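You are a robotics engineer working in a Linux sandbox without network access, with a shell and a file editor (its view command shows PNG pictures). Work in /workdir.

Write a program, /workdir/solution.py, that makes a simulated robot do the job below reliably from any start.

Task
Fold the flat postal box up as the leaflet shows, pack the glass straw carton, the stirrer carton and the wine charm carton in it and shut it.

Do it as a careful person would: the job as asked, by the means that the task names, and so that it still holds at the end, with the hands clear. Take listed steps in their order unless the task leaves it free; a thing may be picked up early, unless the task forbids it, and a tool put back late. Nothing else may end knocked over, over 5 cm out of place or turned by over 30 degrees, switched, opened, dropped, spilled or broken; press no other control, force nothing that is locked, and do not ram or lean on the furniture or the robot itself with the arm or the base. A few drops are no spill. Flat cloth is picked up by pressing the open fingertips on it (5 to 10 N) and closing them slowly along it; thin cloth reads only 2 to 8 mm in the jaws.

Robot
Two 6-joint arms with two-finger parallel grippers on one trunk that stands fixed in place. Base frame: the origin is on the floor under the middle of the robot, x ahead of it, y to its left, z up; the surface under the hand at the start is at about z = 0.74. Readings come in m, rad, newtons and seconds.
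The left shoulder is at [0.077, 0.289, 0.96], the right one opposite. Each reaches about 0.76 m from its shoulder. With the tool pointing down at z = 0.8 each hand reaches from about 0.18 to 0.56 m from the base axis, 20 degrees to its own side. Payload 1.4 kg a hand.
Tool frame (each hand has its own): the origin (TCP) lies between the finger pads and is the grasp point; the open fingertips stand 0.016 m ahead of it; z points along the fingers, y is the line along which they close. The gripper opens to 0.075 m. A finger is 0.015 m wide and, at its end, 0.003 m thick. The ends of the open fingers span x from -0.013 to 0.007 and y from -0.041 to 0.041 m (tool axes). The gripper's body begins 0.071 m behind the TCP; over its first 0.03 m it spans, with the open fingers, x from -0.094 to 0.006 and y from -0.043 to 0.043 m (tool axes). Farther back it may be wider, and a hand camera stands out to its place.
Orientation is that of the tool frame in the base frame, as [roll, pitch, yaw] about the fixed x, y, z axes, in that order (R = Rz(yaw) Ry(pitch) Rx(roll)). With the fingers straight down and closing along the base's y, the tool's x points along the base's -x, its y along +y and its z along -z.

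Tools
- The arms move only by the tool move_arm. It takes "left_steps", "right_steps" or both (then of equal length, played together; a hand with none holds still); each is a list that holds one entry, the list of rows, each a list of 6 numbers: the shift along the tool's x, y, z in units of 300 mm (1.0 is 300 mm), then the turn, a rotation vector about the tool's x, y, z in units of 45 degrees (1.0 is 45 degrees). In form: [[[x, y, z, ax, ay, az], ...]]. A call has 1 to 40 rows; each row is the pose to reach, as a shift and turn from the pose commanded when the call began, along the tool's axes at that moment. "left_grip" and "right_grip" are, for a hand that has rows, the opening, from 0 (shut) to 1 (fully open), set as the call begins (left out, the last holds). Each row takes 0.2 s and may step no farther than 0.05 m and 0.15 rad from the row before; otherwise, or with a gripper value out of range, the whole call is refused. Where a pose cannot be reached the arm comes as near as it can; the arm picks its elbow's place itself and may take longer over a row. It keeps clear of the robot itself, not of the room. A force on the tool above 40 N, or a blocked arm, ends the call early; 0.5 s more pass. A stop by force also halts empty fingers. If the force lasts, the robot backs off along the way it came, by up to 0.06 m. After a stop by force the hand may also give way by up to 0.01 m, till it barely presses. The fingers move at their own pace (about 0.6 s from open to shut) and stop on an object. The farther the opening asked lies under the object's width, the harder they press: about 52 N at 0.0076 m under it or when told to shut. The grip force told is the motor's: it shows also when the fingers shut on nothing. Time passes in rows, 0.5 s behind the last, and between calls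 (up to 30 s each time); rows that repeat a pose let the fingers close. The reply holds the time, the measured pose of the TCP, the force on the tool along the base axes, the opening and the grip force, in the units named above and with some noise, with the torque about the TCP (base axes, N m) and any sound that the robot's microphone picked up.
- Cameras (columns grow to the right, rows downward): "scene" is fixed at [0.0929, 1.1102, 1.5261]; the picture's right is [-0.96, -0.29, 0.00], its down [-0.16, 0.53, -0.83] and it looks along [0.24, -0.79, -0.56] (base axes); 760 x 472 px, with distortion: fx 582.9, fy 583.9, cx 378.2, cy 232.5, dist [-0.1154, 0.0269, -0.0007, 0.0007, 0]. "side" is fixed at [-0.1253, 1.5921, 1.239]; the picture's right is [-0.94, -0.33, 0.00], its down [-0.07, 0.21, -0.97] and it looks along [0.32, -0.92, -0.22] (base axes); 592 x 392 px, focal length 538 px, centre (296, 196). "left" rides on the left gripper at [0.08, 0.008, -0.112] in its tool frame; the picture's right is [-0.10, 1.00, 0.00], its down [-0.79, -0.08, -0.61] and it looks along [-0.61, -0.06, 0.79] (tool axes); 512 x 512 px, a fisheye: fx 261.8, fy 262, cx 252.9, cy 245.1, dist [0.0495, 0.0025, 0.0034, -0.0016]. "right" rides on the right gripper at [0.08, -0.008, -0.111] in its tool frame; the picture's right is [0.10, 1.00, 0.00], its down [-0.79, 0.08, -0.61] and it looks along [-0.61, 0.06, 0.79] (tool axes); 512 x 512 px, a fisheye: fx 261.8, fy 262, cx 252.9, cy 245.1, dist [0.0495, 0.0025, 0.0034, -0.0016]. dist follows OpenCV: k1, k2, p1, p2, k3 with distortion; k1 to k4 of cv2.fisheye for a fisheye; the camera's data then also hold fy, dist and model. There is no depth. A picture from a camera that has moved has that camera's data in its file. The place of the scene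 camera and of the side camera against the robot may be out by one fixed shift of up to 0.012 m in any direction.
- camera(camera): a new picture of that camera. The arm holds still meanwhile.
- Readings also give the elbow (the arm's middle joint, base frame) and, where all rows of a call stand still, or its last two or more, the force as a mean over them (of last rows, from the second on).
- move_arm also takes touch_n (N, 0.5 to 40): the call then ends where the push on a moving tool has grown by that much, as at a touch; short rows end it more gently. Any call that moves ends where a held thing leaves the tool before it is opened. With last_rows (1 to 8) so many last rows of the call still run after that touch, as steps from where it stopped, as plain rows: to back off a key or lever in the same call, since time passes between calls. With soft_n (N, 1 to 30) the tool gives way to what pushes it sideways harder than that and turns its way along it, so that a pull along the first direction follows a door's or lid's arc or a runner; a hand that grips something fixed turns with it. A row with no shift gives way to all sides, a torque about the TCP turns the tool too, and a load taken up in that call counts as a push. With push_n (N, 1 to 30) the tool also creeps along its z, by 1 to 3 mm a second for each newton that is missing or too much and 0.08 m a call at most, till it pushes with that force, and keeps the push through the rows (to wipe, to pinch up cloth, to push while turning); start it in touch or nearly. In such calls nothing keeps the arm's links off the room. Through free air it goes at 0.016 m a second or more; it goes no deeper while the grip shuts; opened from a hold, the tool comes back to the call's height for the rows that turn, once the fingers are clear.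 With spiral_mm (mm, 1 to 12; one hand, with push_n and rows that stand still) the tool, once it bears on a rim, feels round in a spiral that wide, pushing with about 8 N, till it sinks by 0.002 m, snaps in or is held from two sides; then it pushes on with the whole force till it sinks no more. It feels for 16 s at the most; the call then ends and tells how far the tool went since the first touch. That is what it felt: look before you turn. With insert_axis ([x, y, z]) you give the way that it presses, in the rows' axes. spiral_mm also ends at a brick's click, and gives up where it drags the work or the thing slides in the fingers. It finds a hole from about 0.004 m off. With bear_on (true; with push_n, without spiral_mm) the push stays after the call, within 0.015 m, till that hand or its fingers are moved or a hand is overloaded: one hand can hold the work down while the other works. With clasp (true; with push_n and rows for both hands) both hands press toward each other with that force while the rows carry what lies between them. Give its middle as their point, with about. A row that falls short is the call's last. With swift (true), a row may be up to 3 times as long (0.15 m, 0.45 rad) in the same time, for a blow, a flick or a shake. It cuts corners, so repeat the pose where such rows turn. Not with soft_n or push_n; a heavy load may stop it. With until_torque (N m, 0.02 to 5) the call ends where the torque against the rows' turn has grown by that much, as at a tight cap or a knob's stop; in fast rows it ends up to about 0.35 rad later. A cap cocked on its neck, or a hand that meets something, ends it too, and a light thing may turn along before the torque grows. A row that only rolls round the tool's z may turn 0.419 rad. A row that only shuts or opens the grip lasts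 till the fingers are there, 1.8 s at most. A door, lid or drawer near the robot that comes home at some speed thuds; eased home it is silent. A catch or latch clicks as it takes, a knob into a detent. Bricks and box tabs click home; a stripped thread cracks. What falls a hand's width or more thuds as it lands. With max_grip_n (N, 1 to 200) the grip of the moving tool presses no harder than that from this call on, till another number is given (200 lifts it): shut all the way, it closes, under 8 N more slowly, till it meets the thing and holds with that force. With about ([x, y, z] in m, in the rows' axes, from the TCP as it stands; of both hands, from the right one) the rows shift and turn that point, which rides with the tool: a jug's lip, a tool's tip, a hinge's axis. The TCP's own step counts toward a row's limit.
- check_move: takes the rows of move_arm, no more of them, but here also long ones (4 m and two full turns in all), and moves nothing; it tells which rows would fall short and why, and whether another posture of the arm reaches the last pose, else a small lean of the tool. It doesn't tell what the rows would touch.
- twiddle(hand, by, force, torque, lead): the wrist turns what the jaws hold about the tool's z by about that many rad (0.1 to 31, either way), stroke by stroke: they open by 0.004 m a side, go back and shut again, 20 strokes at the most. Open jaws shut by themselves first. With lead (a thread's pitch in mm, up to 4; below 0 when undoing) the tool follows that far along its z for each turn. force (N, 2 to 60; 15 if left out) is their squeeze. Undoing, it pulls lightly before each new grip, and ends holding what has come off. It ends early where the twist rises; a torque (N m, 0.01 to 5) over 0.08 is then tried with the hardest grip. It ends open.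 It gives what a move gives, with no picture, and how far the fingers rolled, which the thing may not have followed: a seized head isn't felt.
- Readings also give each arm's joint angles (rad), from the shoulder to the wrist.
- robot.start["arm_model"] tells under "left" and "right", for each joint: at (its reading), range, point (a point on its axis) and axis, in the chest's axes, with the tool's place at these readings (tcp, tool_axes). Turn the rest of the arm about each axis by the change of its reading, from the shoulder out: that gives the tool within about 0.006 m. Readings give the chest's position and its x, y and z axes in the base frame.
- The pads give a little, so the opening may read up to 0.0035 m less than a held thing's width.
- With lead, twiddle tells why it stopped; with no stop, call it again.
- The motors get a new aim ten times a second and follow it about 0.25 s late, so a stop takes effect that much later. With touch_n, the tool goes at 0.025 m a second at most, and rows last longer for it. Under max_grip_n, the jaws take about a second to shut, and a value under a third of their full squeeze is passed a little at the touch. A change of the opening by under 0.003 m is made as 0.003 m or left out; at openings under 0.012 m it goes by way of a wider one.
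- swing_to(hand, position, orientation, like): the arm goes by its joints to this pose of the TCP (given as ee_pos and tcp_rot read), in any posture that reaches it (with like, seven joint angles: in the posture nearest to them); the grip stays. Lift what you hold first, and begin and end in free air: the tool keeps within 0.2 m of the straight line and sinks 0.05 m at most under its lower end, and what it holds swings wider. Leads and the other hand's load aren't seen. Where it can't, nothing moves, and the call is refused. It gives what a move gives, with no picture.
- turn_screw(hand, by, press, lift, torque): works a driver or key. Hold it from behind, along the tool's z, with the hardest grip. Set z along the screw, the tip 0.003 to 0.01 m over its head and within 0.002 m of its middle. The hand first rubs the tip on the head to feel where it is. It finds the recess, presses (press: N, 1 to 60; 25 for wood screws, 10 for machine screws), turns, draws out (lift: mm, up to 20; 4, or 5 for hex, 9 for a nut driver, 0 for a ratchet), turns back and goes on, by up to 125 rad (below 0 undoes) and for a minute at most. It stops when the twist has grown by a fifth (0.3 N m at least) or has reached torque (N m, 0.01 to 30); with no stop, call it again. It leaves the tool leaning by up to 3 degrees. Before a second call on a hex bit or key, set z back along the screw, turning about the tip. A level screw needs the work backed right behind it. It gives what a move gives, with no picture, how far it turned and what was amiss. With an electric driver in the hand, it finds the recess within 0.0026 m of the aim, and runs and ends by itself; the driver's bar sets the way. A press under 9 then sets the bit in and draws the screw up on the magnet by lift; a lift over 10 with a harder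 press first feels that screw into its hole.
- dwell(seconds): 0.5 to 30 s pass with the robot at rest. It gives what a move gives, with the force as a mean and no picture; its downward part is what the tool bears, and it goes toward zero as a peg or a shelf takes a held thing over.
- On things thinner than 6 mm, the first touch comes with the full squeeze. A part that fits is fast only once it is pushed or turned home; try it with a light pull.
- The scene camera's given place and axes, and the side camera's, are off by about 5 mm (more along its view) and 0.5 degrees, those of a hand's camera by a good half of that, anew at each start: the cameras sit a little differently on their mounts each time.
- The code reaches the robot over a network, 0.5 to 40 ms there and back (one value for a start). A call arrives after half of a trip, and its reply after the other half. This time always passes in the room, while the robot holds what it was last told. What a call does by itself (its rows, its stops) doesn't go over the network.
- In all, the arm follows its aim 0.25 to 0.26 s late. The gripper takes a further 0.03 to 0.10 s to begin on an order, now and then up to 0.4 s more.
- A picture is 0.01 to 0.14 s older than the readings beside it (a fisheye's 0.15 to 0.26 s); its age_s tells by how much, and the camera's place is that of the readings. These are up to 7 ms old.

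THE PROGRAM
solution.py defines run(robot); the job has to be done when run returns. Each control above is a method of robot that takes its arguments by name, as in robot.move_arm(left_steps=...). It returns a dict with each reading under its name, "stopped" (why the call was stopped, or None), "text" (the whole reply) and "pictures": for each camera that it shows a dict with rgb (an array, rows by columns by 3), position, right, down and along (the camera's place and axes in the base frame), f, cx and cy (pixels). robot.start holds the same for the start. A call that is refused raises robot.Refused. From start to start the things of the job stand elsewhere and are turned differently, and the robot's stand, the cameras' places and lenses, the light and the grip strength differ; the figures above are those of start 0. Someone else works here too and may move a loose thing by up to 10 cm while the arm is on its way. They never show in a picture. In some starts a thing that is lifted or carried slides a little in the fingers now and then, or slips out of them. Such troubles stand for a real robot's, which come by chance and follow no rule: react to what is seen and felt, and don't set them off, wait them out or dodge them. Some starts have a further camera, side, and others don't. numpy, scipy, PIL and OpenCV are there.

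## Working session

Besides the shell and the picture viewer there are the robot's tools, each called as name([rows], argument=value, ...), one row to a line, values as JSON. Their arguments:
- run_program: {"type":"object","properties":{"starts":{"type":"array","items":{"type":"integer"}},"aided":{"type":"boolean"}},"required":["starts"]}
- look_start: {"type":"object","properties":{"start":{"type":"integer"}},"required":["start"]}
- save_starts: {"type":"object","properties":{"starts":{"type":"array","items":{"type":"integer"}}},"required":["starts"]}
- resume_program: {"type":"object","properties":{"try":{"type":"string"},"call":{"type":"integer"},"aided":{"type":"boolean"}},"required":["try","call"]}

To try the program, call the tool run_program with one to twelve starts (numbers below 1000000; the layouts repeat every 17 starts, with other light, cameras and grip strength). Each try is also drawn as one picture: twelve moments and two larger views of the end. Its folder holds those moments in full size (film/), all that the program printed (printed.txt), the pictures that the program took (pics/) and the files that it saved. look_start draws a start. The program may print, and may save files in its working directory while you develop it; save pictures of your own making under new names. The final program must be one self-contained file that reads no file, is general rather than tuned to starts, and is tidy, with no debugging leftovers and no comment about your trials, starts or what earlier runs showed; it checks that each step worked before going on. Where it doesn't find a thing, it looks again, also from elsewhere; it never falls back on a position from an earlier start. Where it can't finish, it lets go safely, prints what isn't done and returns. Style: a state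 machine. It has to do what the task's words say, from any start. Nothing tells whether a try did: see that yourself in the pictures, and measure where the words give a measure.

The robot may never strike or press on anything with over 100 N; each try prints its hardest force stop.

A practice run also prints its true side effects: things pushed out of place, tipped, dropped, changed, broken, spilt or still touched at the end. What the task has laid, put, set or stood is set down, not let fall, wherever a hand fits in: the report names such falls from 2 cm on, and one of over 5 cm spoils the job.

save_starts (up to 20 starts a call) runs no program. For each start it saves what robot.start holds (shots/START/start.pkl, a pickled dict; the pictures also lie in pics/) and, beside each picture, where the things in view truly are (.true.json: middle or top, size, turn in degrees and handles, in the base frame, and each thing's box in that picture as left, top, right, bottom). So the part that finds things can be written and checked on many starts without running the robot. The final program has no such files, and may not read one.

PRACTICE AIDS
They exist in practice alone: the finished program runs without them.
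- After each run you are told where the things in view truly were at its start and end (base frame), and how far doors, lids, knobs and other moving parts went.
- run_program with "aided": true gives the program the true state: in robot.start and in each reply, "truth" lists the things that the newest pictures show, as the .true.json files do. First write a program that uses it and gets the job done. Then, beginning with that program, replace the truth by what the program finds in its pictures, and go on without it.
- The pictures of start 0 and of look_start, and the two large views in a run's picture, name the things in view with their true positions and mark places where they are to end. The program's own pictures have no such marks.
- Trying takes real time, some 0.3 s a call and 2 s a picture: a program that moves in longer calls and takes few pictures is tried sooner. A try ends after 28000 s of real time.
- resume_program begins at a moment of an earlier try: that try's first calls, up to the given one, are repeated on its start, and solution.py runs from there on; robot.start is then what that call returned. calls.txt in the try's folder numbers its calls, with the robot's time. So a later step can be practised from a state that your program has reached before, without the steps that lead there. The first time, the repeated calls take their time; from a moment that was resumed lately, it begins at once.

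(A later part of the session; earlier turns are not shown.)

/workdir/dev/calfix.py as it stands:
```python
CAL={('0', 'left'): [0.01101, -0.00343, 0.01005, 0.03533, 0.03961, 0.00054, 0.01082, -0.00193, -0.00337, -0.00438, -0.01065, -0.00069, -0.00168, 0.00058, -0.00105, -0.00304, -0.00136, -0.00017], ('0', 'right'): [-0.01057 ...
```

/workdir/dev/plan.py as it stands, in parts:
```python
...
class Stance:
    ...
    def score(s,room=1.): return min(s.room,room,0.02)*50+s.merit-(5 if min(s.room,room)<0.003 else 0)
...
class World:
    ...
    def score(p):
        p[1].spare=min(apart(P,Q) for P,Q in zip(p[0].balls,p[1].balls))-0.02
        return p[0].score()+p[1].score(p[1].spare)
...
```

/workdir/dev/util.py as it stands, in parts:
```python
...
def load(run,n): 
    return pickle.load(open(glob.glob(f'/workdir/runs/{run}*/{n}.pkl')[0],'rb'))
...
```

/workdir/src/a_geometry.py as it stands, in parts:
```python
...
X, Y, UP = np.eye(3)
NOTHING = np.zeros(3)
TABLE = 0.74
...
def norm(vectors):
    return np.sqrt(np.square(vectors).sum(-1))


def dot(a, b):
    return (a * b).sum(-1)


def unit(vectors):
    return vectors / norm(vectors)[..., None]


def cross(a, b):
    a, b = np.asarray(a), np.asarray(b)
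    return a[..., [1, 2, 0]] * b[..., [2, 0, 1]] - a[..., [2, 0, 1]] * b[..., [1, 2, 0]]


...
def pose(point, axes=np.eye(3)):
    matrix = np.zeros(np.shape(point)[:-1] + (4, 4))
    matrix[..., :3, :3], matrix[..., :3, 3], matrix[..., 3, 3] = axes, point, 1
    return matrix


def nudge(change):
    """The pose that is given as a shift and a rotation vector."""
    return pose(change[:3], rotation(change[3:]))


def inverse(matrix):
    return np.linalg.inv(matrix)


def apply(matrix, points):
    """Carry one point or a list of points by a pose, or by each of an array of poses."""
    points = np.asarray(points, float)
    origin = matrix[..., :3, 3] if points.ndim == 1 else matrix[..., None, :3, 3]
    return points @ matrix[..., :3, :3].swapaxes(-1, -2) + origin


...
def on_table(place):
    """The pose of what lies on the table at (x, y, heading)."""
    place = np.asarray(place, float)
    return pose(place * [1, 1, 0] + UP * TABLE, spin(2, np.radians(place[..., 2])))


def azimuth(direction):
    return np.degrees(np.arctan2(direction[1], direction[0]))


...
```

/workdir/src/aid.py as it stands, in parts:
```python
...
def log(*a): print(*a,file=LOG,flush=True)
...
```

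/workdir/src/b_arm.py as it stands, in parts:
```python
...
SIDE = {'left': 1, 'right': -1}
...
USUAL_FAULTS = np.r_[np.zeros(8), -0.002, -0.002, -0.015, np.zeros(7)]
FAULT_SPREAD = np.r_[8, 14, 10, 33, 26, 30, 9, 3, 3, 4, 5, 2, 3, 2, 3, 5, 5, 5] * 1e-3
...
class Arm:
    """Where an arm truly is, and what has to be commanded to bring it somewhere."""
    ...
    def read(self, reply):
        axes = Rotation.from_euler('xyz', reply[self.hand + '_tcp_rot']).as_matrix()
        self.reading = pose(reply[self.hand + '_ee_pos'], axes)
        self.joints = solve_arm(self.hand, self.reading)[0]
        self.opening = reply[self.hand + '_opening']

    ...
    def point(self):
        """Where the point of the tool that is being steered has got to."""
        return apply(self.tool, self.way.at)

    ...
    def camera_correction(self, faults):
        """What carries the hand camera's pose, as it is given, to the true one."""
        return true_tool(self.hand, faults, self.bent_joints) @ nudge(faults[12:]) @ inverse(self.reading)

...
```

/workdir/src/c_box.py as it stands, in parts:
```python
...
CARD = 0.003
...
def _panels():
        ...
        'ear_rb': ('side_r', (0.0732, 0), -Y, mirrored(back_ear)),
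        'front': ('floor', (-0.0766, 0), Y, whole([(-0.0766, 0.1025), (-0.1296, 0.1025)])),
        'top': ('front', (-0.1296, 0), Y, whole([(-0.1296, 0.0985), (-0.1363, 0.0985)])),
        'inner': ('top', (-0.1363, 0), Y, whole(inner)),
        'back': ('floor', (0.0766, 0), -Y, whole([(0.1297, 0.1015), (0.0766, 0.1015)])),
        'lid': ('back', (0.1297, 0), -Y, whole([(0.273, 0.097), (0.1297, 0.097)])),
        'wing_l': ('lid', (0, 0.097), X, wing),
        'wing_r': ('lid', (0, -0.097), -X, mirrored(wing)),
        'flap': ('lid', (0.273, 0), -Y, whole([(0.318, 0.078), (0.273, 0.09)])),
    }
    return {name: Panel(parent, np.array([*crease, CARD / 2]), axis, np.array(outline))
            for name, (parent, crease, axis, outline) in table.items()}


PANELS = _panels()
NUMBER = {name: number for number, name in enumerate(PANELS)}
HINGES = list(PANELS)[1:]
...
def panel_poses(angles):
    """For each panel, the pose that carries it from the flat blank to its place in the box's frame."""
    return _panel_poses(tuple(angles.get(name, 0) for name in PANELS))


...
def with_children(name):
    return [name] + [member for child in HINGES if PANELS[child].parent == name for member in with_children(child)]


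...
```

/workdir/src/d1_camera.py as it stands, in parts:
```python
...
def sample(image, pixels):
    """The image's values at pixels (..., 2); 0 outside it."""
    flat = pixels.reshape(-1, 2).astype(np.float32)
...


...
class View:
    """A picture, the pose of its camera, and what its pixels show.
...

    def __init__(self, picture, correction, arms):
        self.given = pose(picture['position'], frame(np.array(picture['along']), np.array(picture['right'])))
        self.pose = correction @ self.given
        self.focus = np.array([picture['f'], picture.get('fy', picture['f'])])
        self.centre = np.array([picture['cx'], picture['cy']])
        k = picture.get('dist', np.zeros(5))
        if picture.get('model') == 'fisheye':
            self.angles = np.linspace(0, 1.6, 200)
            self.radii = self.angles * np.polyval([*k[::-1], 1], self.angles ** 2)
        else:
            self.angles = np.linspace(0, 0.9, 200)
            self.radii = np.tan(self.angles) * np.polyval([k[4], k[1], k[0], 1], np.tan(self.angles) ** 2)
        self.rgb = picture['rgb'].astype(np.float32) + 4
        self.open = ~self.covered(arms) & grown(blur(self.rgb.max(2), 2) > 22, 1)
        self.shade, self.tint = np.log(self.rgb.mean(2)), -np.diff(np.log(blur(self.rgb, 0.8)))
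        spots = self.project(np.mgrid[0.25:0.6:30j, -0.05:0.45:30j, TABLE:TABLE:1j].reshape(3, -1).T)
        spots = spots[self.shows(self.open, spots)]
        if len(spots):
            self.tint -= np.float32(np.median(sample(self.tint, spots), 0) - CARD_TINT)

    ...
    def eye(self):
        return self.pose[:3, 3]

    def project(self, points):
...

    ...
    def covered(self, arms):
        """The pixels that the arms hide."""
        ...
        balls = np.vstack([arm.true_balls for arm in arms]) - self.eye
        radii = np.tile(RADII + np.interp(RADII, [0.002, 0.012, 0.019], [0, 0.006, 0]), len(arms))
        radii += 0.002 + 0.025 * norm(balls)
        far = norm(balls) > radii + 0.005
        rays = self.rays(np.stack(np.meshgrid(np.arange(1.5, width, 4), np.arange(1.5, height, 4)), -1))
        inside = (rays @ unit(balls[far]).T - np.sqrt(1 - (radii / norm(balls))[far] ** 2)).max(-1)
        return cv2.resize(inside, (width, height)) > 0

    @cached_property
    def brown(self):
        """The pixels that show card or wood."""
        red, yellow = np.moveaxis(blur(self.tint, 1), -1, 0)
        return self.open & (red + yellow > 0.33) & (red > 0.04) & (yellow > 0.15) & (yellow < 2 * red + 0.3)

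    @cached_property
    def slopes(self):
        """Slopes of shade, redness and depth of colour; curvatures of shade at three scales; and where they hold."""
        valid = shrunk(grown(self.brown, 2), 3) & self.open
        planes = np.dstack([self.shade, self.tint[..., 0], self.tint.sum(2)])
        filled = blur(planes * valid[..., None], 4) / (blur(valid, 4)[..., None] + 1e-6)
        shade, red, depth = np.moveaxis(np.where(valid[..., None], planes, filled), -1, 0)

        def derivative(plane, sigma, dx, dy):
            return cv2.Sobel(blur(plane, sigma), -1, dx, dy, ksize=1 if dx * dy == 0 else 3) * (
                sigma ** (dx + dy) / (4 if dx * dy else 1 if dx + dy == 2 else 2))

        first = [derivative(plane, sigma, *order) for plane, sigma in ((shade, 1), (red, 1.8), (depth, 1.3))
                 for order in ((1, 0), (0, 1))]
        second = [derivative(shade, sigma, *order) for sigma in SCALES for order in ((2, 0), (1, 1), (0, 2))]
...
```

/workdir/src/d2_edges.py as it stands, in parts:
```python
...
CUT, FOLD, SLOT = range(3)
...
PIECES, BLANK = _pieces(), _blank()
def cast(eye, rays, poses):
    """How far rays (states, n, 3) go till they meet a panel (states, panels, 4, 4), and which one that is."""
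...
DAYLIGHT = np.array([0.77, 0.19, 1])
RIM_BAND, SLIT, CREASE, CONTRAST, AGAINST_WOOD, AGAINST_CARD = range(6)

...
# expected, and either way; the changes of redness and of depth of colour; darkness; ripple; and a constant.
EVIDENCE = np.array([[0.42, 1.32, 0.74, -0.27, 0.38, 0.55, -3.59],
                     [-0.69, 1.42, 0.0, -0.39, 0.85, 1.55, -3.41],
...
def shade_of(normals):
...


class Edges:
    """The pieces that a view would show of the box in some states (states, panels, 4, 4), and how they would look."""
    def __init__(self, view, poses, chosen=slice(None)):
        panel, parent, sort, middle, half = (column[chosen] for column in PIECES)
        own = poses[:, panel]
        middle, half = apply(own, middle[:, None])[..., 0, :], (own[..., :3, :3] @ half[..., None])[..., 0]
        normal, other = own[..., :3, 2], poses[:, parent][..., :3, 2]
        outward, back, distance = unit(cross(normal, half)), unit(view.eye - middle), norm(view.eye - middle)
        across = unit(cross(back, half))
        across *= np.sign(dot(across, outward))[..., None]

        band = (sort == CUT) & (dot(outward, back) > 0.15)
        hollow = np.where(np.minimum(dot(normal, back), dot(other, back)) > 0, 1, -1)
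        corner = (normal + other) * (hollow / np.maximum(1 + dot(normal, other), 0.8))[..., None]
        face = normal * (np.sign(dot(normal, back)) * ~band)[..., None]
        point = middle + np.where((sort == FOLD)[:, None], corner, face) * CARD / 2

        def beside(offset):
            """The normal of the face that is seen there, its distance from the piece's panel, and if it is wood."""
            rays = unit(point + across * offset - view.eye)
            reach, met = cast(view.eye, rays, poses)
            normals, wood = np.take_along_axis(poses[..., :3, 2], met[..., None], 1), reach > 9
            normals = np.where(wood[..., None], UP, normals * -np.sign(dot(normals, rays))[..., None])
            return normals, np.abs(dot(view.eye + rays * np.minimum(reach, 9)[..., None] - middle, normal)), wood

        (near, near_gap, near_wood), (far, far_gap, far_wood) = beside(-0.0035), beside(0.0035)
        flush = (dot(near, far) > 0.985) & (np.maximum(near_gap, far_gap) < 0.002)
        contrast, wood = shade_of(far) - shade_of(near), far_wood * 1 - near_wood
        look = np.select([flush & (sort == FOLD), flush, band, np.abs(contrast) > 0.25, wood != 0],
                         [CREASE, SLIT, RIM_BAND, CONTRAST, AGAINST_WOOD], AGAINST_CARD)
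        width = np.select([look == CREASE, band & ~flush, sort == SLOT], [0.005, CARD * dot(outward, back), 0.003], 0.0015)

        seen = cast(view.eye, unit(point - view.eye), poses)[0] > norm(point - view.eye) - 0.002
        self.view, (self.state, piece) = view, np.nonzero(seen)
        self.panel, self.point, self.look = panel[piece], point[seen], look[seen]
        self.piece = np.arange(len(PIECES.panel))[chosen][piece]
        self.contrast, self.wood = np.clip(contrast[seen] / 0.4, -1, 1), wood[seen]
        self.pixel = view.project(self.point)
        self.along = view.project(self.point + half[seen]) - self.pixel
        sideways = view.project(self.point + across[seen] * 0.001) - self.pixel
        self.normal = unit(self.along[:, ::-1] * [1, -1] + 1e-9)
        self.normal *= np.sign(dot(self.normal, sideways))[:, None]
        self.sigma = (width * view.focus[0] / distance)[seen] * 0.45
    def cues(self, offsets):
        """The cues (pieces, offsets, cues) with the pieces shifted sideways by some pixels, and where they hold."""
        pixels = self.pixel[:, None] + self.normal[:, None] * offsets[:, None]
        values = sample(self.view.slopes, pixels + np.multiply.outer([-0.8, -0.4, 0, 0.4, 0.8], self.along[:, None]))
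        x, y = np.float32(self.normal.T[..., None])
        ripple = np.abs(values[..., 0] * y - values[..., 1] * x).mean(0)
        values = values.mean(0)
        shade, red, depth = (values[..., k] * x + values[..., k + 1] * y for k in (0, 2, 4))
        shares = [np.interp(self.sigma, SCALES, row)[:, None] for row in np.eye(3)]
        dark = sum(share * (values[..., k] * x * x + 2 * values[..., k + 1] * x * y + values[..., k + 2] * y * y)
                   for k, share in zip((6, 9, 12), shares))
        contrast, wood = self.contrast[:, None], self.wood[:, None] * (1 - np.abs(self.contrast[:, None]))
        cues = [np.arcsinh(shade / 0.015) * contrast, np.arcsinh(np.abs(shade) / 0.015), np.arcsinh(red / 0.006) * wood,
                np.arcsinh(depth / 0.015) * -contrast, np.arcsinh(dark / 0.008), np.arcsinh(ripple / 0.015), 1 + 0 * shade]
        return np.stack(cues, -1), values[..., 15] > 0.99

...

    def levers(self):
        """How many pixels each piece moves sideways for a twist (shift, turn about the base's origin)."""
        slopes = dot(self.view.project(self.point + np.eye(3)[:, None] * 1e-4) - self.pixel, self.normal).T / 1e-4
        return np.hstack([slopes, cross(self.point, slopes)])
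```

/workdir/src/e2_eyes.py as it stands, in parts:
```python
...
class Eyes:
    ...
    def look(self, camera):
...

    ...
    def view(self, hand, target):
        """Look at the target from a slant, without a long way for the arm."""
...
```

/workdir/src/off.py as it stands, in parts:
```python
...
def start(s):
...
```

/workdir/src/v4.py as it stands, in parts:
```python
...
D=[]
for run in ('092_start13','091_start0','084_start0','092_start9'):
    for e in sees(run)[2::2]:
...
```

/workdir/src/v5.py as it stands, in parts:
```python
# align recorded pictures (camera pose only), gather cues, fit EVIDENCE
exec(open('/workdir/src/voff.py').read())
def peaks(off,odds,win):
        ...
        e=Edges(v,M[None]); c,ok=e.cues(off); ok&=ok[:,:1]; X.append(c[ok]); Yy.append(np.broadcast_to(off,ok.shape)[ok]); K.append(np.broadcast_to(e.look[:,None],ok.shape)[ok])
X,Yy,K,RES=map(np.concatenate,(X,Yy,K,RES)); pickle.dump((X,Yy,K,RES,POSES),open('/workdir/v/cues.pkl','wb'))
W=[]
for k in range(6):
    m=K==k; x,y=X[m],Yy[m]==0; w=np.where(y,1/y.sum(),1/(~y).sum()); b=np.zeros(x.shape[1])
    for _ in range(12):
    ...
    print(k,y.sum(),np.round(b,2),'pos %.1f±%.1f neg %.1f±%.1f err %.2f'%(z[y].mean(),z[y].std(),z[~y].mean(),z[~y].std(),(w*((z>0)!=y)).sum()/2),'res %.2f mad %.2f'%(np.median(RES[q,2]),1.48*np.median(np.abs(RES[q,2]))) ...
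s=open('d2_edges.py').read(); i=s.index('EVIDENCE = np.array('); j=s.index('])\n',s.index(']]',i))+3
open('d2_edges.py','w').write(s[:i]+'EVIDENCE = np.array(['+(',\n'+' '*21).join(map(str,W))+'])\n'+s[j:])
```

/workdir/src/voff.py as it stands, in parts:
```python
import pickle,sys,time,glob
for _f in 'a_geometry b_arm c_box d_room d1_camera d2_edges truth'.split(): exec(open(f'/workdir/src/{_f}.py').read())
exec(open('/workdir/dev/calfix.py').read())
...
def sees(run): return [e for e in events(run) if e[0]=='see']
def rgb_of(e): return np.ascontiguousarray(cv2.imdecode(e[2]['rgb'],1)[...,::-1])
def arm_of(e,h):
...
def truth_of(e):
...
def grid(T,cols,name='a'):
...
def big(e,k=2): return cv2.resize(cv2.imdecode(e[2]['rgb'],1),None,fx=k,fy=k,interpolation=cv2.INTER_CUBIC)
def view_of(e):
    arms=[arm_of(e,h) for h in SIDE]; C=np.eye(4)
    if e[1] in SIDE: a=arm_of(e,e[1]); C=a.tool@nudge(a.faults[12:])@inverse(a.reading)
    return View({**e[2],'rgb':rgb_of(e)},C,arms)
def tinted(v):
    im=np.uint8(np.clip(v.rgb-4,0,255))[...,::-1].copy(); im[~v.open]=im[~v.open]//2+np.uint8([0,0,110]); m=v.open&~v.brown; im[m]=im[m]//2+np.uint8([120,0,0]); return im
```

```bash
cd /workdir/src; cat > v6.py <<'EOF'
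exec(open('/workdir/src/voff.py').read())
from collections import defaultdict
POSES=pickle.load(open('/workdir/v/cues.pkl','rb'))[4]; G=defaultdict(list); off=np.arange(-7,7.1,0.5)
for run in ('092_start13','091_start0','084_start0'):
    for i,ev in list(enumerate(sees(run)))[2:]:
        v=view_of(ev); v.pose=POSES[run,i]; B,A=truth_of(ev); e=Edges(v,(B@panel_poses(A))[None])
        px=e.pixel[:,None]+e.normal[:,None]*off[:,None]+np.multiply.outer(np.linspace(-0.8,0.8,9),e.along[:,None])
        S=sample(v.shade,px); R=sample(v.tint[...,0],px).mean(0); ok=e.cues(np.array([-7,0,7.]))[1].all(1); rip=S.std(0); S=S.mean(0)
        for k in np.flatnonzero(ok):
            c=int(np.round(e.contrast[k])); w=e.sigma[k]/0.45; low=e.point[k,2]<TABLE+0.004
            key=(int(e.look[k]),c,'low' if low else 'up',0 if w<1.5 else 1 if w<2.8 else 2) if e.look[k]==0 else (int(e.look[k]),c,'fold' if PIECES.sort[e.piece[k]]==1 else 'slot' if PIECES.sort[e.piece[k]]==2 else 'cut','low' if low else 'up')
            G[key].append([S[k]-S[k,0],R[k]-R[k,0],rip[k]])
T=[]
for key in sorted(G):
    g=np.array(G[key])
    if len(g)<120: continue
    im=np.full((190,230,3),255,np.uint8); cv2.line(im,(115,0),(115,190),(200,200,200)); cv2.line(im,(0,95),(230,95),(200,200,200)); sc=max(np.abs(np.percentile(g[:,0],[25,75],axis=0)).max(),0.1)
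    def pl(y,col): cv2.polylines(im,[np.int32(np.c_[115+off*16,95-y*80]*16)],False,col,1,cv2.LINE_AA,4)
    for q in (25,75): pl(np.percentile(g[:,0],q,axis=0)/sc,(170,170,170))
    pl(np.median(g[:,0],0)/sc,(0,0,0)); pl(np.median(g[:,1],0)/0.15,(0,0,255)); pl(np.median(g[:,2],0)/0.4,(0,160,0))
    cv2.putText(im,f'{key} n{len(g)} {sc:.1f}'.replace("'",''),(2,12),0,0.4,(200,0,0)); cv2.rectangle(im,(0,0),(229,189),(0,0,0)); T.append(im)
grid(T,7); print(len(T))
EOF
python3 v6.py
```

```text
29
```

View /workdir/v/a.png

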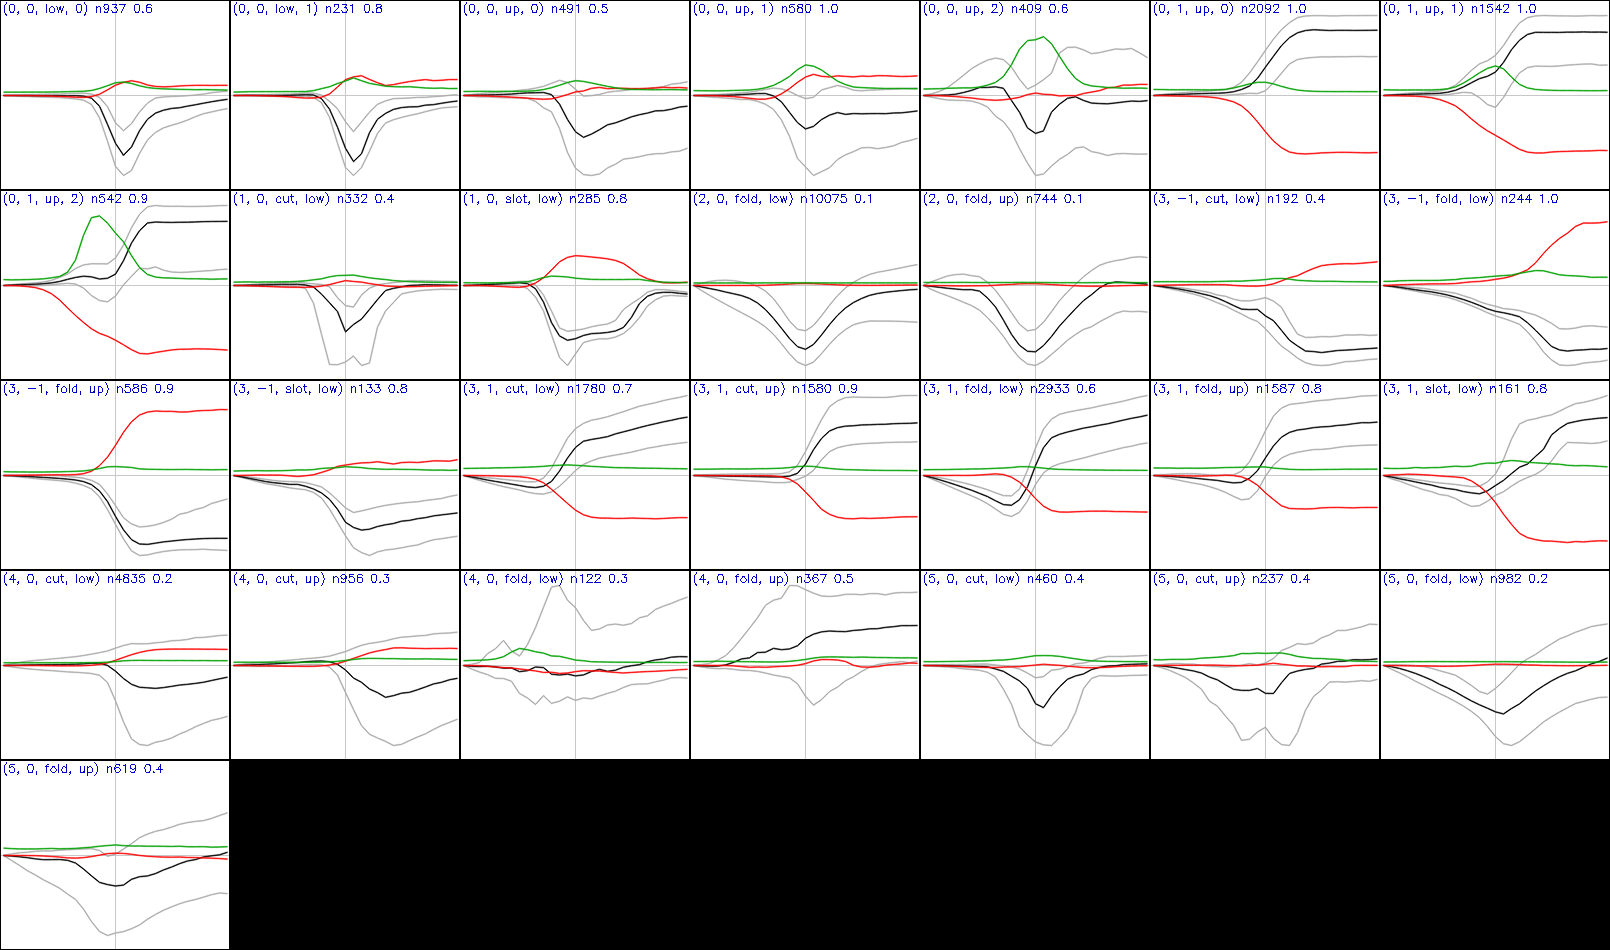

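```bash
cd /workdir/src; python3 - <<'EOF'
s=open('d2_edges.py').read()
i=s.index("        band = (sort == CUT)"); j=s.index("        self.view, (self.state")
s=s[:i]+'''        def beside(offset):
            """The normal of the face that is seen there, its distance from the piece's panel, and if it is wood."""
            rays = unit(middle + across * offset - view.eye)
            reach, met = cast(view.eye, rays, poses)
            normals, wood = np.take_along_axis(poses[..., :3, 2], met[..., None], 1), reach > 9
            normals = np.where(wood[..., None], UP, normals * -np.sign(dot(normals, rays))[..., None])
            return normals, np.abs(dot(view.eye + rays * np.minimum(reach, 9)[..., None] - middle, normal)), wood

        (near, near_gap, near_wood), (far, far_gap, far_wood) = beside(-0.0028), beside(0.0028)
        flush = (dot(near, far) > 0.985) & (np.maximum(near_gap, far_gap) < 0.002)
        contrast, wood = shade_of(far) - shade_of(near), far_wood * 1 - near_wood
        band = (sort == CUT) & (dot(outward, back) > 0.1) & ~flush
        look = np.select([np.abs(contrast) > 0.3, (sort == FOLD) & (wood == 0), flush, band],
                         [CONTRAST, CREASE, SLIT, RIM_BAND], PLAIN)
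        width = np.select([look == CREASE, band, sort == SLOT], [0.005, CARD * dot(outward, back), 0.004], 0.0015)

        # The line that shows lies on one of the card's faces; a cut face is dark, and joins the darker side.
        hollow = np.where(np.minimum(dot(normal, back), dot(other, back)) > 0, 1, -1)
        corner = (normal + other) * (hollow / np.maximum(1 + dot(normal, other), 0.8))[..., None]
        face = np.sign(dot(normal, back)) * np.where(band, -np.sign(contrast) * (look == CONTRAST), 1)
        point = middle + np.where((sort == FOLD)[:, None], corner, normal * face[..., None]) * CARD / 2

        seen = (cast(view.eye, unit(point - view.eye), poses)[0] > norm(point - view.eye) - 0.002)
        seen &= flush | (sort != SLOT)
'''+s[j:]
s=s.replace("RIM_BAND, SLIT, CREASE, CONTRAST, AGAINST_WOOD, AGAINST_CARD = range(6)","RIM_BAND, SLIT, CREASE, CONTRAST, PLAIN = range(5)")
i=s.index('EVIDENCE = np.array('); j=s.index('])\n',s.index(']]',i))+3
s=s[:i]+'EVIDENCE = np.array([[0,0,0.5,0,1,0.6,-3],[0,0,0,0,1.5,0,-2],[0,0,0,0,1.4,0,-1],[1.2,0,0,0.5,0,0,-3],[0,1.2,0.8,0,0,0,-1.5]])\n'+s[j:]
s=s.replace("np.arcsinh(shade / 0.015) * contrast","np.arcsinh(shade / 0.03) * contrast").replace("np.arcsinh(depth / 0.015) * -contrast","np.arcsinh(depth / 0.025) * -contrast").replace("np.arcsinh(dark / 0.008)","np.arcsinh(dark / np.where(self.look == CREASE, 0.008, 0.03)[:, None])")
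open('d2_edges.py','w').write(s)
s=open('v5.py').read()
s=s.replace("for k in range(6):\n    m=K==k; x,y=X[m],Yy[m]==0;","USE=np.array([[0,0,1,0,1,1,1],[0,0,0,0,1,0,1],[0,0,0,0,1,0,1],[1,0,0,1,0,0,1],[0,1,1,0,0,1,1]])\nfor k in range(5):\n    m=K==k; x,y=X[m]*USE[k],Yy[m]==0;")
open('v5.py','w').write(s)
EOF
python3 v5.py 092_start13,091_start0,084_start0,092_start9 >/dev/null && python3 v5.py 092_start13,091_start0,084_start0,092_start9; cat > v7.py <<'EOF'
exec(open('/workdir/src/voff.py').read())
RES=pickle.load(open('/workdir/v/cues.pkl','rb'))[3]; names=list(PANELS); G=defaultdict(list)
for p,l,r,s,mm in RES:
    p=int(p); h=PIECES.half[p]; m=PIECES.middle[p]; n=names[PIECES.panel[p]]; o=unit(cross(UP,h)); 
    if m[1]<0: m=m*[1,-1,1]; o=o*[1,-1,1]
    if s>1: G[n.replace('_r','_l'),'CFS'[PIECES.sort[p]],round(azimuth(o)+0.01),round((m@o)*1000)].append((l,mm))
for k in sorted(G):
    g=np.array(G[k]); print(k,' '.join(f'{"RSCXP"[l]}:{np.median(g[m,1]):.1f}±{1.48*np.median(np.abs(g[m,1]-np.median(g[m,1]))):.1f}({m.sum()})' for l in range(5) for m in [g[:,0]==l] if m.sum()>25))
EOF
python3 v7.py
```

```text
0 3617 [ 0.    0.    1.13  0.    0.8   1.09 -1.84] pos 1.7±2.0 neg -1.1±1.1 err 0.17 res 0.17 mad 0.59
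1 936 [ 0.    0.    0.    0.    1.6   0.   -1.01] pos 1.6±1.9 neg -1.5±1.3 err 0.10 res 0.30 mad 0.69
2 15306 [ 0.    0.    0.    0.    1.2   0.   -0.87] pos 1.0±1.4 neg -1.2±1.4 err 0.14 res 0.06 mad 0.52
3 13682 [ 1.67  0.    0.    0.29  0.    0.   -2.09] pos 1.7±1.8 neg -1.8±1.6 err 0.12 res -0.26 mad 0.69
4 8523 [ 0.    1.63  0.79  0.    0.   -0.64 -1.45] pos 1.1±1.6 neg -0.7±1.1 err 0.24 res 0.02 mad 0.55
('back', 'C', 90, 102) R:0.1±0.2(116) S:1.1±0.4(131) X:1.3±2.3(91) P:-0.0±0.4(401)
('back', 'F', -180, -77) C:-0.0±0.3(928)
('back', 'F', 180, -77) C:0.1±0.2(1004)
('ear_lb', 'C', -90, -104) S:0.1±0.2(126) X:-0.7±0.6(854) P:-0.6±0.8(190)
('ear_lb', 'C', 0, 132) X:0.3±0.3(691) P:0.1±0.6(213)
('ear_lb', 'C', 61, 188) R:0.0±0.4(66) X:-0.1±0.4(377) P:0.1±0.5(71)
('ear_lb', 'C', 90, 154) R:0.0±0.7(167) X:-0.6±0.6(564) P:-0.5±0.3(88)
('ear_lb', 'F', -180, -73) C:-0.1±0.5(374) X:-0.4±0.5(162)
('ear_lb', 'F', 180, -73) C:0.1±0.4(216) X:-0.2±0.5(269)
('ear_lf', 'C', -180, 132) R:0.5±1.3(46) X:0.0±0.3(194) P:0.6±0.8(53)
('ear_lf', 'C', -90, -104) S:-0.2±0.3(112) X:-0.4±1.0(478) P:0.0±0.5(184)
('ear_lf', 'C', 90, 154) R:-0.2±0.4(157) X:-0.3±0.4(304) P:-0.5±0.3(97)
('ear_lf', 'C', 119, 188) R:0.0±0.7(99) X:0.0±0.6(211) P:0.4±0.4(35)
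('ear_lf', 'C', 180, 132) R:1.0±1.9(34) X:0.4±0.3(164) P:0.9±0.7(54)
('ear_lf', 'F', 0, -73) C:-0.1±0.6(475) X:-0.1±0.3(342)
('flap', 'C', 0, 318) R:0.0±0.2(32) X:-0.0±0.2(39) P:0.1±0.3(409)
('flap', 'C', 75, 157) R:1.3±1.3(73) P:1.2±0.9(134)
('flap', 'F', -180, -273) C:0.3±0.4(570) X:0.1±0.3(107)
('flap', 'F', 180, -273) C:0.2±0.3(512) X:0.1±0.4(82)
('floor', 'S', -180, 70) S:0.2±0.3(177)
('floor', 'S', 180, 70) S:0.2±0.3(163)
('front', 'C', 90, 102) R:0.1±0.2(121) S:0.9±0.3(110) X:0.2±0.4(280) P:0.2±0.4(334)
('front', 'F', 0, -77) C:0.0±0.5(1107) X:-0.2±0.3(392)
('inner', 'C', -180, 188) R:0.1±0.2(65) X:-0.3±0.2(106) P:-0.1±0.3(149)
('inner', 'C', -180, 191) P:-0.1±0.5(36)
('inner', 'C', 91, 101) R:-0.4±0.6(130) X:0.4±0.7(91) P:-0.1±0.5(499)
('inner', 'C', 180, 188) R:0.1±0.2(104) X:-0.5±0.4(115) P:-0.0±0.2(289)
('inner', 'C', 180, 191) R:0.1±0.2(43) P:0.0±0.2(138)
('inner', 'F', 0, -136) C:-0.0±0.8(461) X:-0.2±0.4(349)
('lid', 'F', -180, -130) C:-0.2±0.4(814)
('lid', 'F', 180, -130) C:-0.2±0.3(1035) X:0.2±1.0(33)
('side_l', 'C', 90, 155) R:0.2±0.3(847) X:-0.4±0.5(1973) P:0.0±0.2(358)
('side_l', 'F', -90, -102) C:0.2±0.8(1335) X:-0.1±0.3(1806) P:-0.4±0.6(175)
('top', 'C', 90, 98) R:0.2±0.2(47) X:-0.3±0.9(73) P:0.0±0.4(129)
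('top', 'F', 0, -130) C:0.7±0.5(1496) X:0.0±0.4(495) P:-0.2±0.4(70)
('wing_l', 'C', 21, 283) R:0.7±0.6(73) X:0.2±0.4(116) P:0.6±0.7(82)
('wing_l', 'C', 90, 142) R:0.2±0.3(102) X:-0.3±0.5(167) P:-0.0±0.5(223)
('wing_l', 'C', 114, 55) R:0.1±0.5(68) X:-0.3±0.3(47) P:0.0±0.2(44)
('wing_l', 'C', 124, 17) R:0.1±0.6(73) X:-0.3±0.4(48) P:-0.0±0.3(57)
('wing_l', 'C', 135, -22) R:0.4±0.6(88) X:-0.0±0.5(47) P:0.5±0.7(47)
('wing_l', 'C', 149, -65) R:0.1±0.3(139) X:-0.1±1.0(30) P:0.0±0.4(43)
('wing_l', 'F', -90, -97) C:0.0±0.4(1853) X:-0.1±0.3(392) P:-0.0±0.4(72)
```

```bash
cd /workdir/src; sed -i 's/whole(\[(0.318, 0.078), (0.273, 0.09)\])/whole([(0.318, 0.079), (0.273, 0.091)])/' c_box.py
cat > d3_tracker.py <<'EOF'
# ======================================================================== tracking the box
# One state holds the box's place, its angles, the faults of both arms, and a picture's own error of pose.

PLACE, ANGLES, WOBBLE = slice(0, 3), slice(3, 17), slice(53, 59)
FAULTS = {'left': slice(17, 35), 'right': slice(35, 53)}
ANGLE = {name: 3 + number for number, name in enumerate(HINGES)}
CARRIES = np.array([[name in with_children(parent) for parent in ['floor'] * 3 + HINGES] for name in PANELS])
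HAND_WOBBLE, FIXED_WOBBLE = np.repeat([0.0005, 0.002], 3), np.repeat([0.009, 0.009], 3)
DRIFT = np.r_[[0.4] * 3, [1] * 3, [0.4] * 3, np.zeros(9)] * 1e-3

Match = namedtuple('Match', 'state covariance edges odds')


def angles_in(state):
    return dict(zip(HINGES, state[ANGLES]))


def poses_in(state):
    return on_table(state[PLACE]) @ panel_poses(angles_in(state))


def tolerant(odds, sigma=0):
    """Log odds that allow for a piece being hidden by something unforeseen, or lying some pixels aside."""
    ratios = np.exp(np.minimum(odds, 3.5))
    return np.log(0.15 + 0.85 * (ndimage.gaussian_filter1d(ratios, sigma) if sigma else ratios))


def peaks(offsets, odds, window):
    """For each piece, the offset and height of its best peak within about that window."""
    rows = np.arange(len(odds))
    best = (odds - 0.5 * (offsets / window) ** 2)[:, 1:-1].argmax(1) + 1
    for _ in range(3):
        best = np.clip(best + np.argmax([odds[rows, best + k] - 1e-6 * k * k for k in (-1, 0, 1)], 0) - 1,
                       1, len(offsets) - 2)
    before, top, after = (odds[rows, best + k] for k in (-1, 0, 1))
    return offsets[best] + np.clip((before - after) / np.minimum(before - 2 * top + after, -1e-6) / 2, -1, 1), top


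def quality(match):
    """The mean log odds of the pieces that were in view, drawn toward 0 where these are few."""
    return match.odds.sum() / (np.count_nonzero(match.odds) + 20)


class Tracker:
    """Fits the model of the box to the edges in pictures, and learns the arms' faults as it does so."""

    def __init__(self, arms):
        self.arms, self.random = arms, np.random.default_rng(0)
        self.state = np.r_[np.zeros(17), USUAL_FAULTS, USUAL_FAULTS, np.zeros(6)]
        self.covariance = np.diag(np.r_[np.ones(3), np.full(14, 0.15), FAULT_SPREAD, FAULT_SPREAD, np.ones(6)] ** 2)
        self.doubts = {}

    def set(self, index, value, spread):
        """Forget what was known of that part of the state."""
        index = np.r_[index]
        self.state[index], self.covariance[index], self.covariance[:, index] = value, 0, 0
        self.loosen(index, spread)

    def loosen(self, index, spread):
        self.covariance[np.r_[index], np.r_[index]] += np.square(spread)

    def camera_pose(self, view, state):
        arm = self.arms.get(view.name)
        correction = arm.camera_correction(state[FAULTS[view.name]]) if arm else np.eye(4)
        return correction @ view.given @ nudge(state[WOBBLE])

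    def twists(self, view):
        """For each part of the state, how it moves the panels that it carries, or the world before the camera."""
        twists, poses = np.zeros((len(self.state), 6)), poses_in(self.state)
        twists[0, :3], twists[1, :3] = X, Y
        for index, (panel, matrix) in enumerate(zip(PANELS.values(), poses), 2):
            point, axis = (panel.crease, panel.axis) if panel.parent else (NOTHING, UP)
            turn = np.radians(matrix[:3, :3] @ axis)
            twists[index] = np.r_[cross(apply(matrix, point), turn), turn]
        back = inverse(self.camera_pose(view, self.state))
        for index in np.r_[FAULTS.get(view.name, WOBBLE), WOBBLE]:
            change = self.camera_pose(view, self.state + np.eye(len(self.state))[index] * 1e-6) @ back
            twists[index] = -1e6 * change[[0, 1, 2, 2, 0, 1], [3, 3, 3, 1, 2, 0]]
        return twists

    def edges(self, view, state, twists):
        """The edges of all panels whose angle is not in doubt, and how they move with the state."""
        view.pose = self.camera_pose(view, state)
        unsure = CARRIES[:, [ANGLE[name] for name in self.doubts]].any(1)
        edges = Edges(view, poses_in(state)[None], ~unsure[PIECES.panel])
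        slopes = edges.levers() @ twists.T
        slopes[:, :ANGLES.stop] *= CARRIES[edges.panel]
        return edges, slopes

    def climb(self, edges, slopes, reach):
        """Among steps of about 1 along each column of `slopes`, the one that brings the pieces on the most edges."""
        offsets = np.arange(-reach, reach + 1)
        odds, rows = edges.odds(offsets), np.arange(len(slopes))
        mean, root = np.zeros(slopes.shape[1]), np.eye(slopes.shape[1])
        for _ in range(5):
            steps = mean + self.random.standard_normal((500, len(mean))) @ root.T
            blurred = tolerant(odds, max(0.25 * np.median(norm(slopes @ root)), 0.8))
            columns = np.clip(np.rint(steps @ slopes.T).astype(int) + reach, 0, 2 * reach)
            best = steps[np.argsort(0.5 * dot(steps, steps) - 0.5 * blurred[rows, columns].sum(1))[:40]]
            mean, root = best[:12].mean(0), np.linalg.cholesky(0.8 * np.cov(best.T) + 0.08 * root @ root.T)
        return mean

    def match(self, view):
        """The state that fits a view best, beside what is known already. The tracker itself stays as it is."""
        self.set(WOBBLE, 0, HAND_WOBBLE if view.name in self.arms else FIXED_WOBBLE)
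        root, twists = np.linalg.cholesky(self.covariance), self.twists(view)
        step = np.zeros(len(root))
        for share in (1, 0.35, 0.12):
            edges, slopes = self.edges(view, self.state + root @ step, twists)
            slopes = (slopes @ root * share) * (edges.odds(np.zeros(1)) != 0)
            spread = np.percentile(np.r_[norm(slopes), 0], 90)
            if spread < 1.5:
                break
            main = np.linalg.eigh(slopes.T @ slopes)[1][:, -8:]
            step += main @ self.climb(edges, slopes @ main, int(min(3 * spread, 55)) + 2) * share
        offsets = np.arange(-6., 7)
        for window in (2.5, 1.5, 1.2):
            edges, slopes = self.edges(view, self.state + root @ step, twists)
            slopes, (found, heights) = slopes @ root, peaks(offsets, edges.odds(offsets), window)
            wanted = found + slopes @ step
            for _ in range(4):
                weights = np.clip(heights / 2, 0, 1) / (1 + ((wanted - slopes @ step) / window) ** 2) ** 2
                information = np.eye(len(root)) + slopes.T @ (slopes * weights[:, None])
                step = np.linalg.solve(information, slopes.T @ (weights * wanted))
        state = self.state + root @ step
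        edges, _ = self.edges(view, state, twists)
        return Match(state, root @ np.linalg.solve(information, root.T), edges, edges.score())

    def accept(self, view, match):
        self.state, self.covariance, view.pose = match.state, match.covariance, self.camera_pose(view, match.state)
        for hand, arm in self.arms.items():
            arm.faults = self.state[FAULTS[hand]].copy()

    def places_of_card(self, views, places):
        """The few places at which the box would cover most of what has the colour of card."""
        angles, rating = angles_in(self.state), np.zeros(places.shape[:-1])
        spots = np.argwhere(BLANK[::22, ::22] >= 0) * 22
        points = apply(panel_poses(angles)[BLANK[tuple(spots.T)]], np.c_[spots / 1000 - 0.35, np.zeros(len(spots))][:, None])[:, 0]
        for view in views:
            for k, boxes in enumerate(on_table(places)):
                rating[k] += sample(view.cardness, view.project(apply(boxes, points))).mean(-1)
        tops = rating == ndimage.maximum_filter(rating, 3, mode='nearest')
        return places[tops][np.argsort(-rating[tops])[:8]]

    def search(self, views, places):
        """Look for the box at all these places (headings, xs, ys, 3); returns whether it was found."""
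        state, covariance, results = self.state.copy(), self.covariance.copy(), []
        for place in self.places_of_card(views, places):
            self.set(PLACE, place, [0.012, 0.012, 5])
            results += [(quality(match), view, match) for view in views for match in [self.match(view)]]
        best, view, match = max(results, key=lambda result: result[0])
        self.state, self.covariance = state, covariance
        if best > GOOD_MATCH:
            self.accept(view, match)
        return best > GOOD_MATCH

    def scan(self, name, views):
        """The likeliest angle of a hinge that is in doubt, and the chance that it lies within a few degrees."""
        carried = CARRIES[:, ANGLE[name]]
        unsure = CARRIES[:, [ANGLE[other] for other in self.doubts if other != name and carried[NUMBER[other]]]].any(1)
        chosen = carried[PIECES.panel] & ~unsure[np.where(PIECES.sort == FOLD, PIECES.parent, PIECES.panel)]
        tried = np.arange(-20, 130, 1.0 if name in ('back', 'lid') else 2.0)
        angles, box = angles_in(self.state), on_table(self.state[PLACE])
        poses = box @ np.array([panel_poses({**angles, name: angle}) for angle in tried])
        odds = np.log(0.05 + np.exp(-0.5 * ((tried - self.doubts[name]) / 10) ** 2))
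        for view in views:
            edges = Edges(view, poses, chosen)
            odds += 0.6 * np.bincount(edges.state, edges.score(), len(tried))
        best, chances = tried[odds.argmax()], np.exp(odds - odds.max())
        return best, chances[np.abs(tried - best) < 7].sum() / chances.sum()


GOOD_MATCH = 0.5
EOF
python3 - <<'EOF'
s=open('d1_camera.py').read()
s=s.replace('''    def __init__(self, picture, correction, arms):
''','''    def __init__(self, name, picture, arms):
        self.name = name
''').replace("        self.pose = correction @ self.given\n","        self.pose = arms[name].camera_correction(arms[name].faults) @ self.given if name in arms else self.given\n").replace("self.covered(arms) &","self.covered(arms.values()) &")
s+='''
    @cached_property
    def cardness(self):
        """From -1 on wood to 1 on card, which is less red than the wood near it, or of a deeper colour in shade."""
        def local(plane, mask, sigma):
            return ndimage.uniform_filter(plane * mask, sigma) / (ndimage.uniform_filter(np.float32(mask), sigma) + 1e-4)

        red, depth = local(self.tint[..., 0], self.brown, 7), local(self.tint.sum(2), self.brown, 5)
        lit = self.brown & (depth < 0.8)
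        paler = local(red - 0.3 * depth, lit, 220) - (red - 0.3 * depth)
        values = np.clip(np.maximum(paler / 0.015, (depth - 0.8) / 0.1), -1, 1)
        return np.float32(np.where(self.brown, values, -0.5 * self.open))
'''
open('d1_camera.py','w').write(s)
s=open('d2_edges.py').read()
s=s.replace('''    def levers(self):''','''    def score(self):
        """The log odds that each piece lies where it is expected, give or take a pixel."""
        return tolerant(self.odds(np.array([-1, 0, 1])).max(1) - 0.3) * (self.odds(np.zeros(1))[:, 0] != 0)

    def levers(self):''')
open('d2_edges.py','w').write(s)
s=open('voff.py').read()
s=s.replace("d2_edges truth","d2_edges d3_tracker truth")
i=s.index("def view_of"); j=s.index("def tinted")
s=s[:i]+"def view_of(e): return View(e[1],{**e[2],'rgb':rgb_of(e)},{h:arm_of(e,h) for h in SIDE})\n"+s[j:]
s+='''
def shot(n):
    st=pickle.load(open(f'/workdir/shots/{n}/start.pkl','rb')); T={}
    import json
    for f in glob.glob(f'/workdir/shots/{n}/pics/*.true.json'):
        j=json.load(open(f)); T.update({t['name']:t for t in (j if isinstance(j,list) else j['things'])})
    return st,T
'''
open('voff.py','w').write(s)
EOF
cat > v8.py <<'EOF'
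exec(open('/workdir/src/voff.py').read())
T=[]
for n in (0,3,5,6,11,14):
    st,tr=shot(n); arms={h:Arm(h,st) for h in SIDE}
    for c in ('scene','left'):
        v=View(c,st['pictures'][c],arms); T.append(cv2.resize(np.uint8(127+127*v.cardness),(420,300),interpolation=cv2.INTER_AREA))
for run,i in (('092_start13',63),('092_start13',113),('091_start0',12),('091_start0',36)):
    T.append(cv2.resize(np.uint8(127+127*view_of(sees(run)[i]).cardness),(420,300),interpolation=cv2.INTER_AREA))
grid(T,4)
EOF
python3 v8.py
```

```text
(no output)
```

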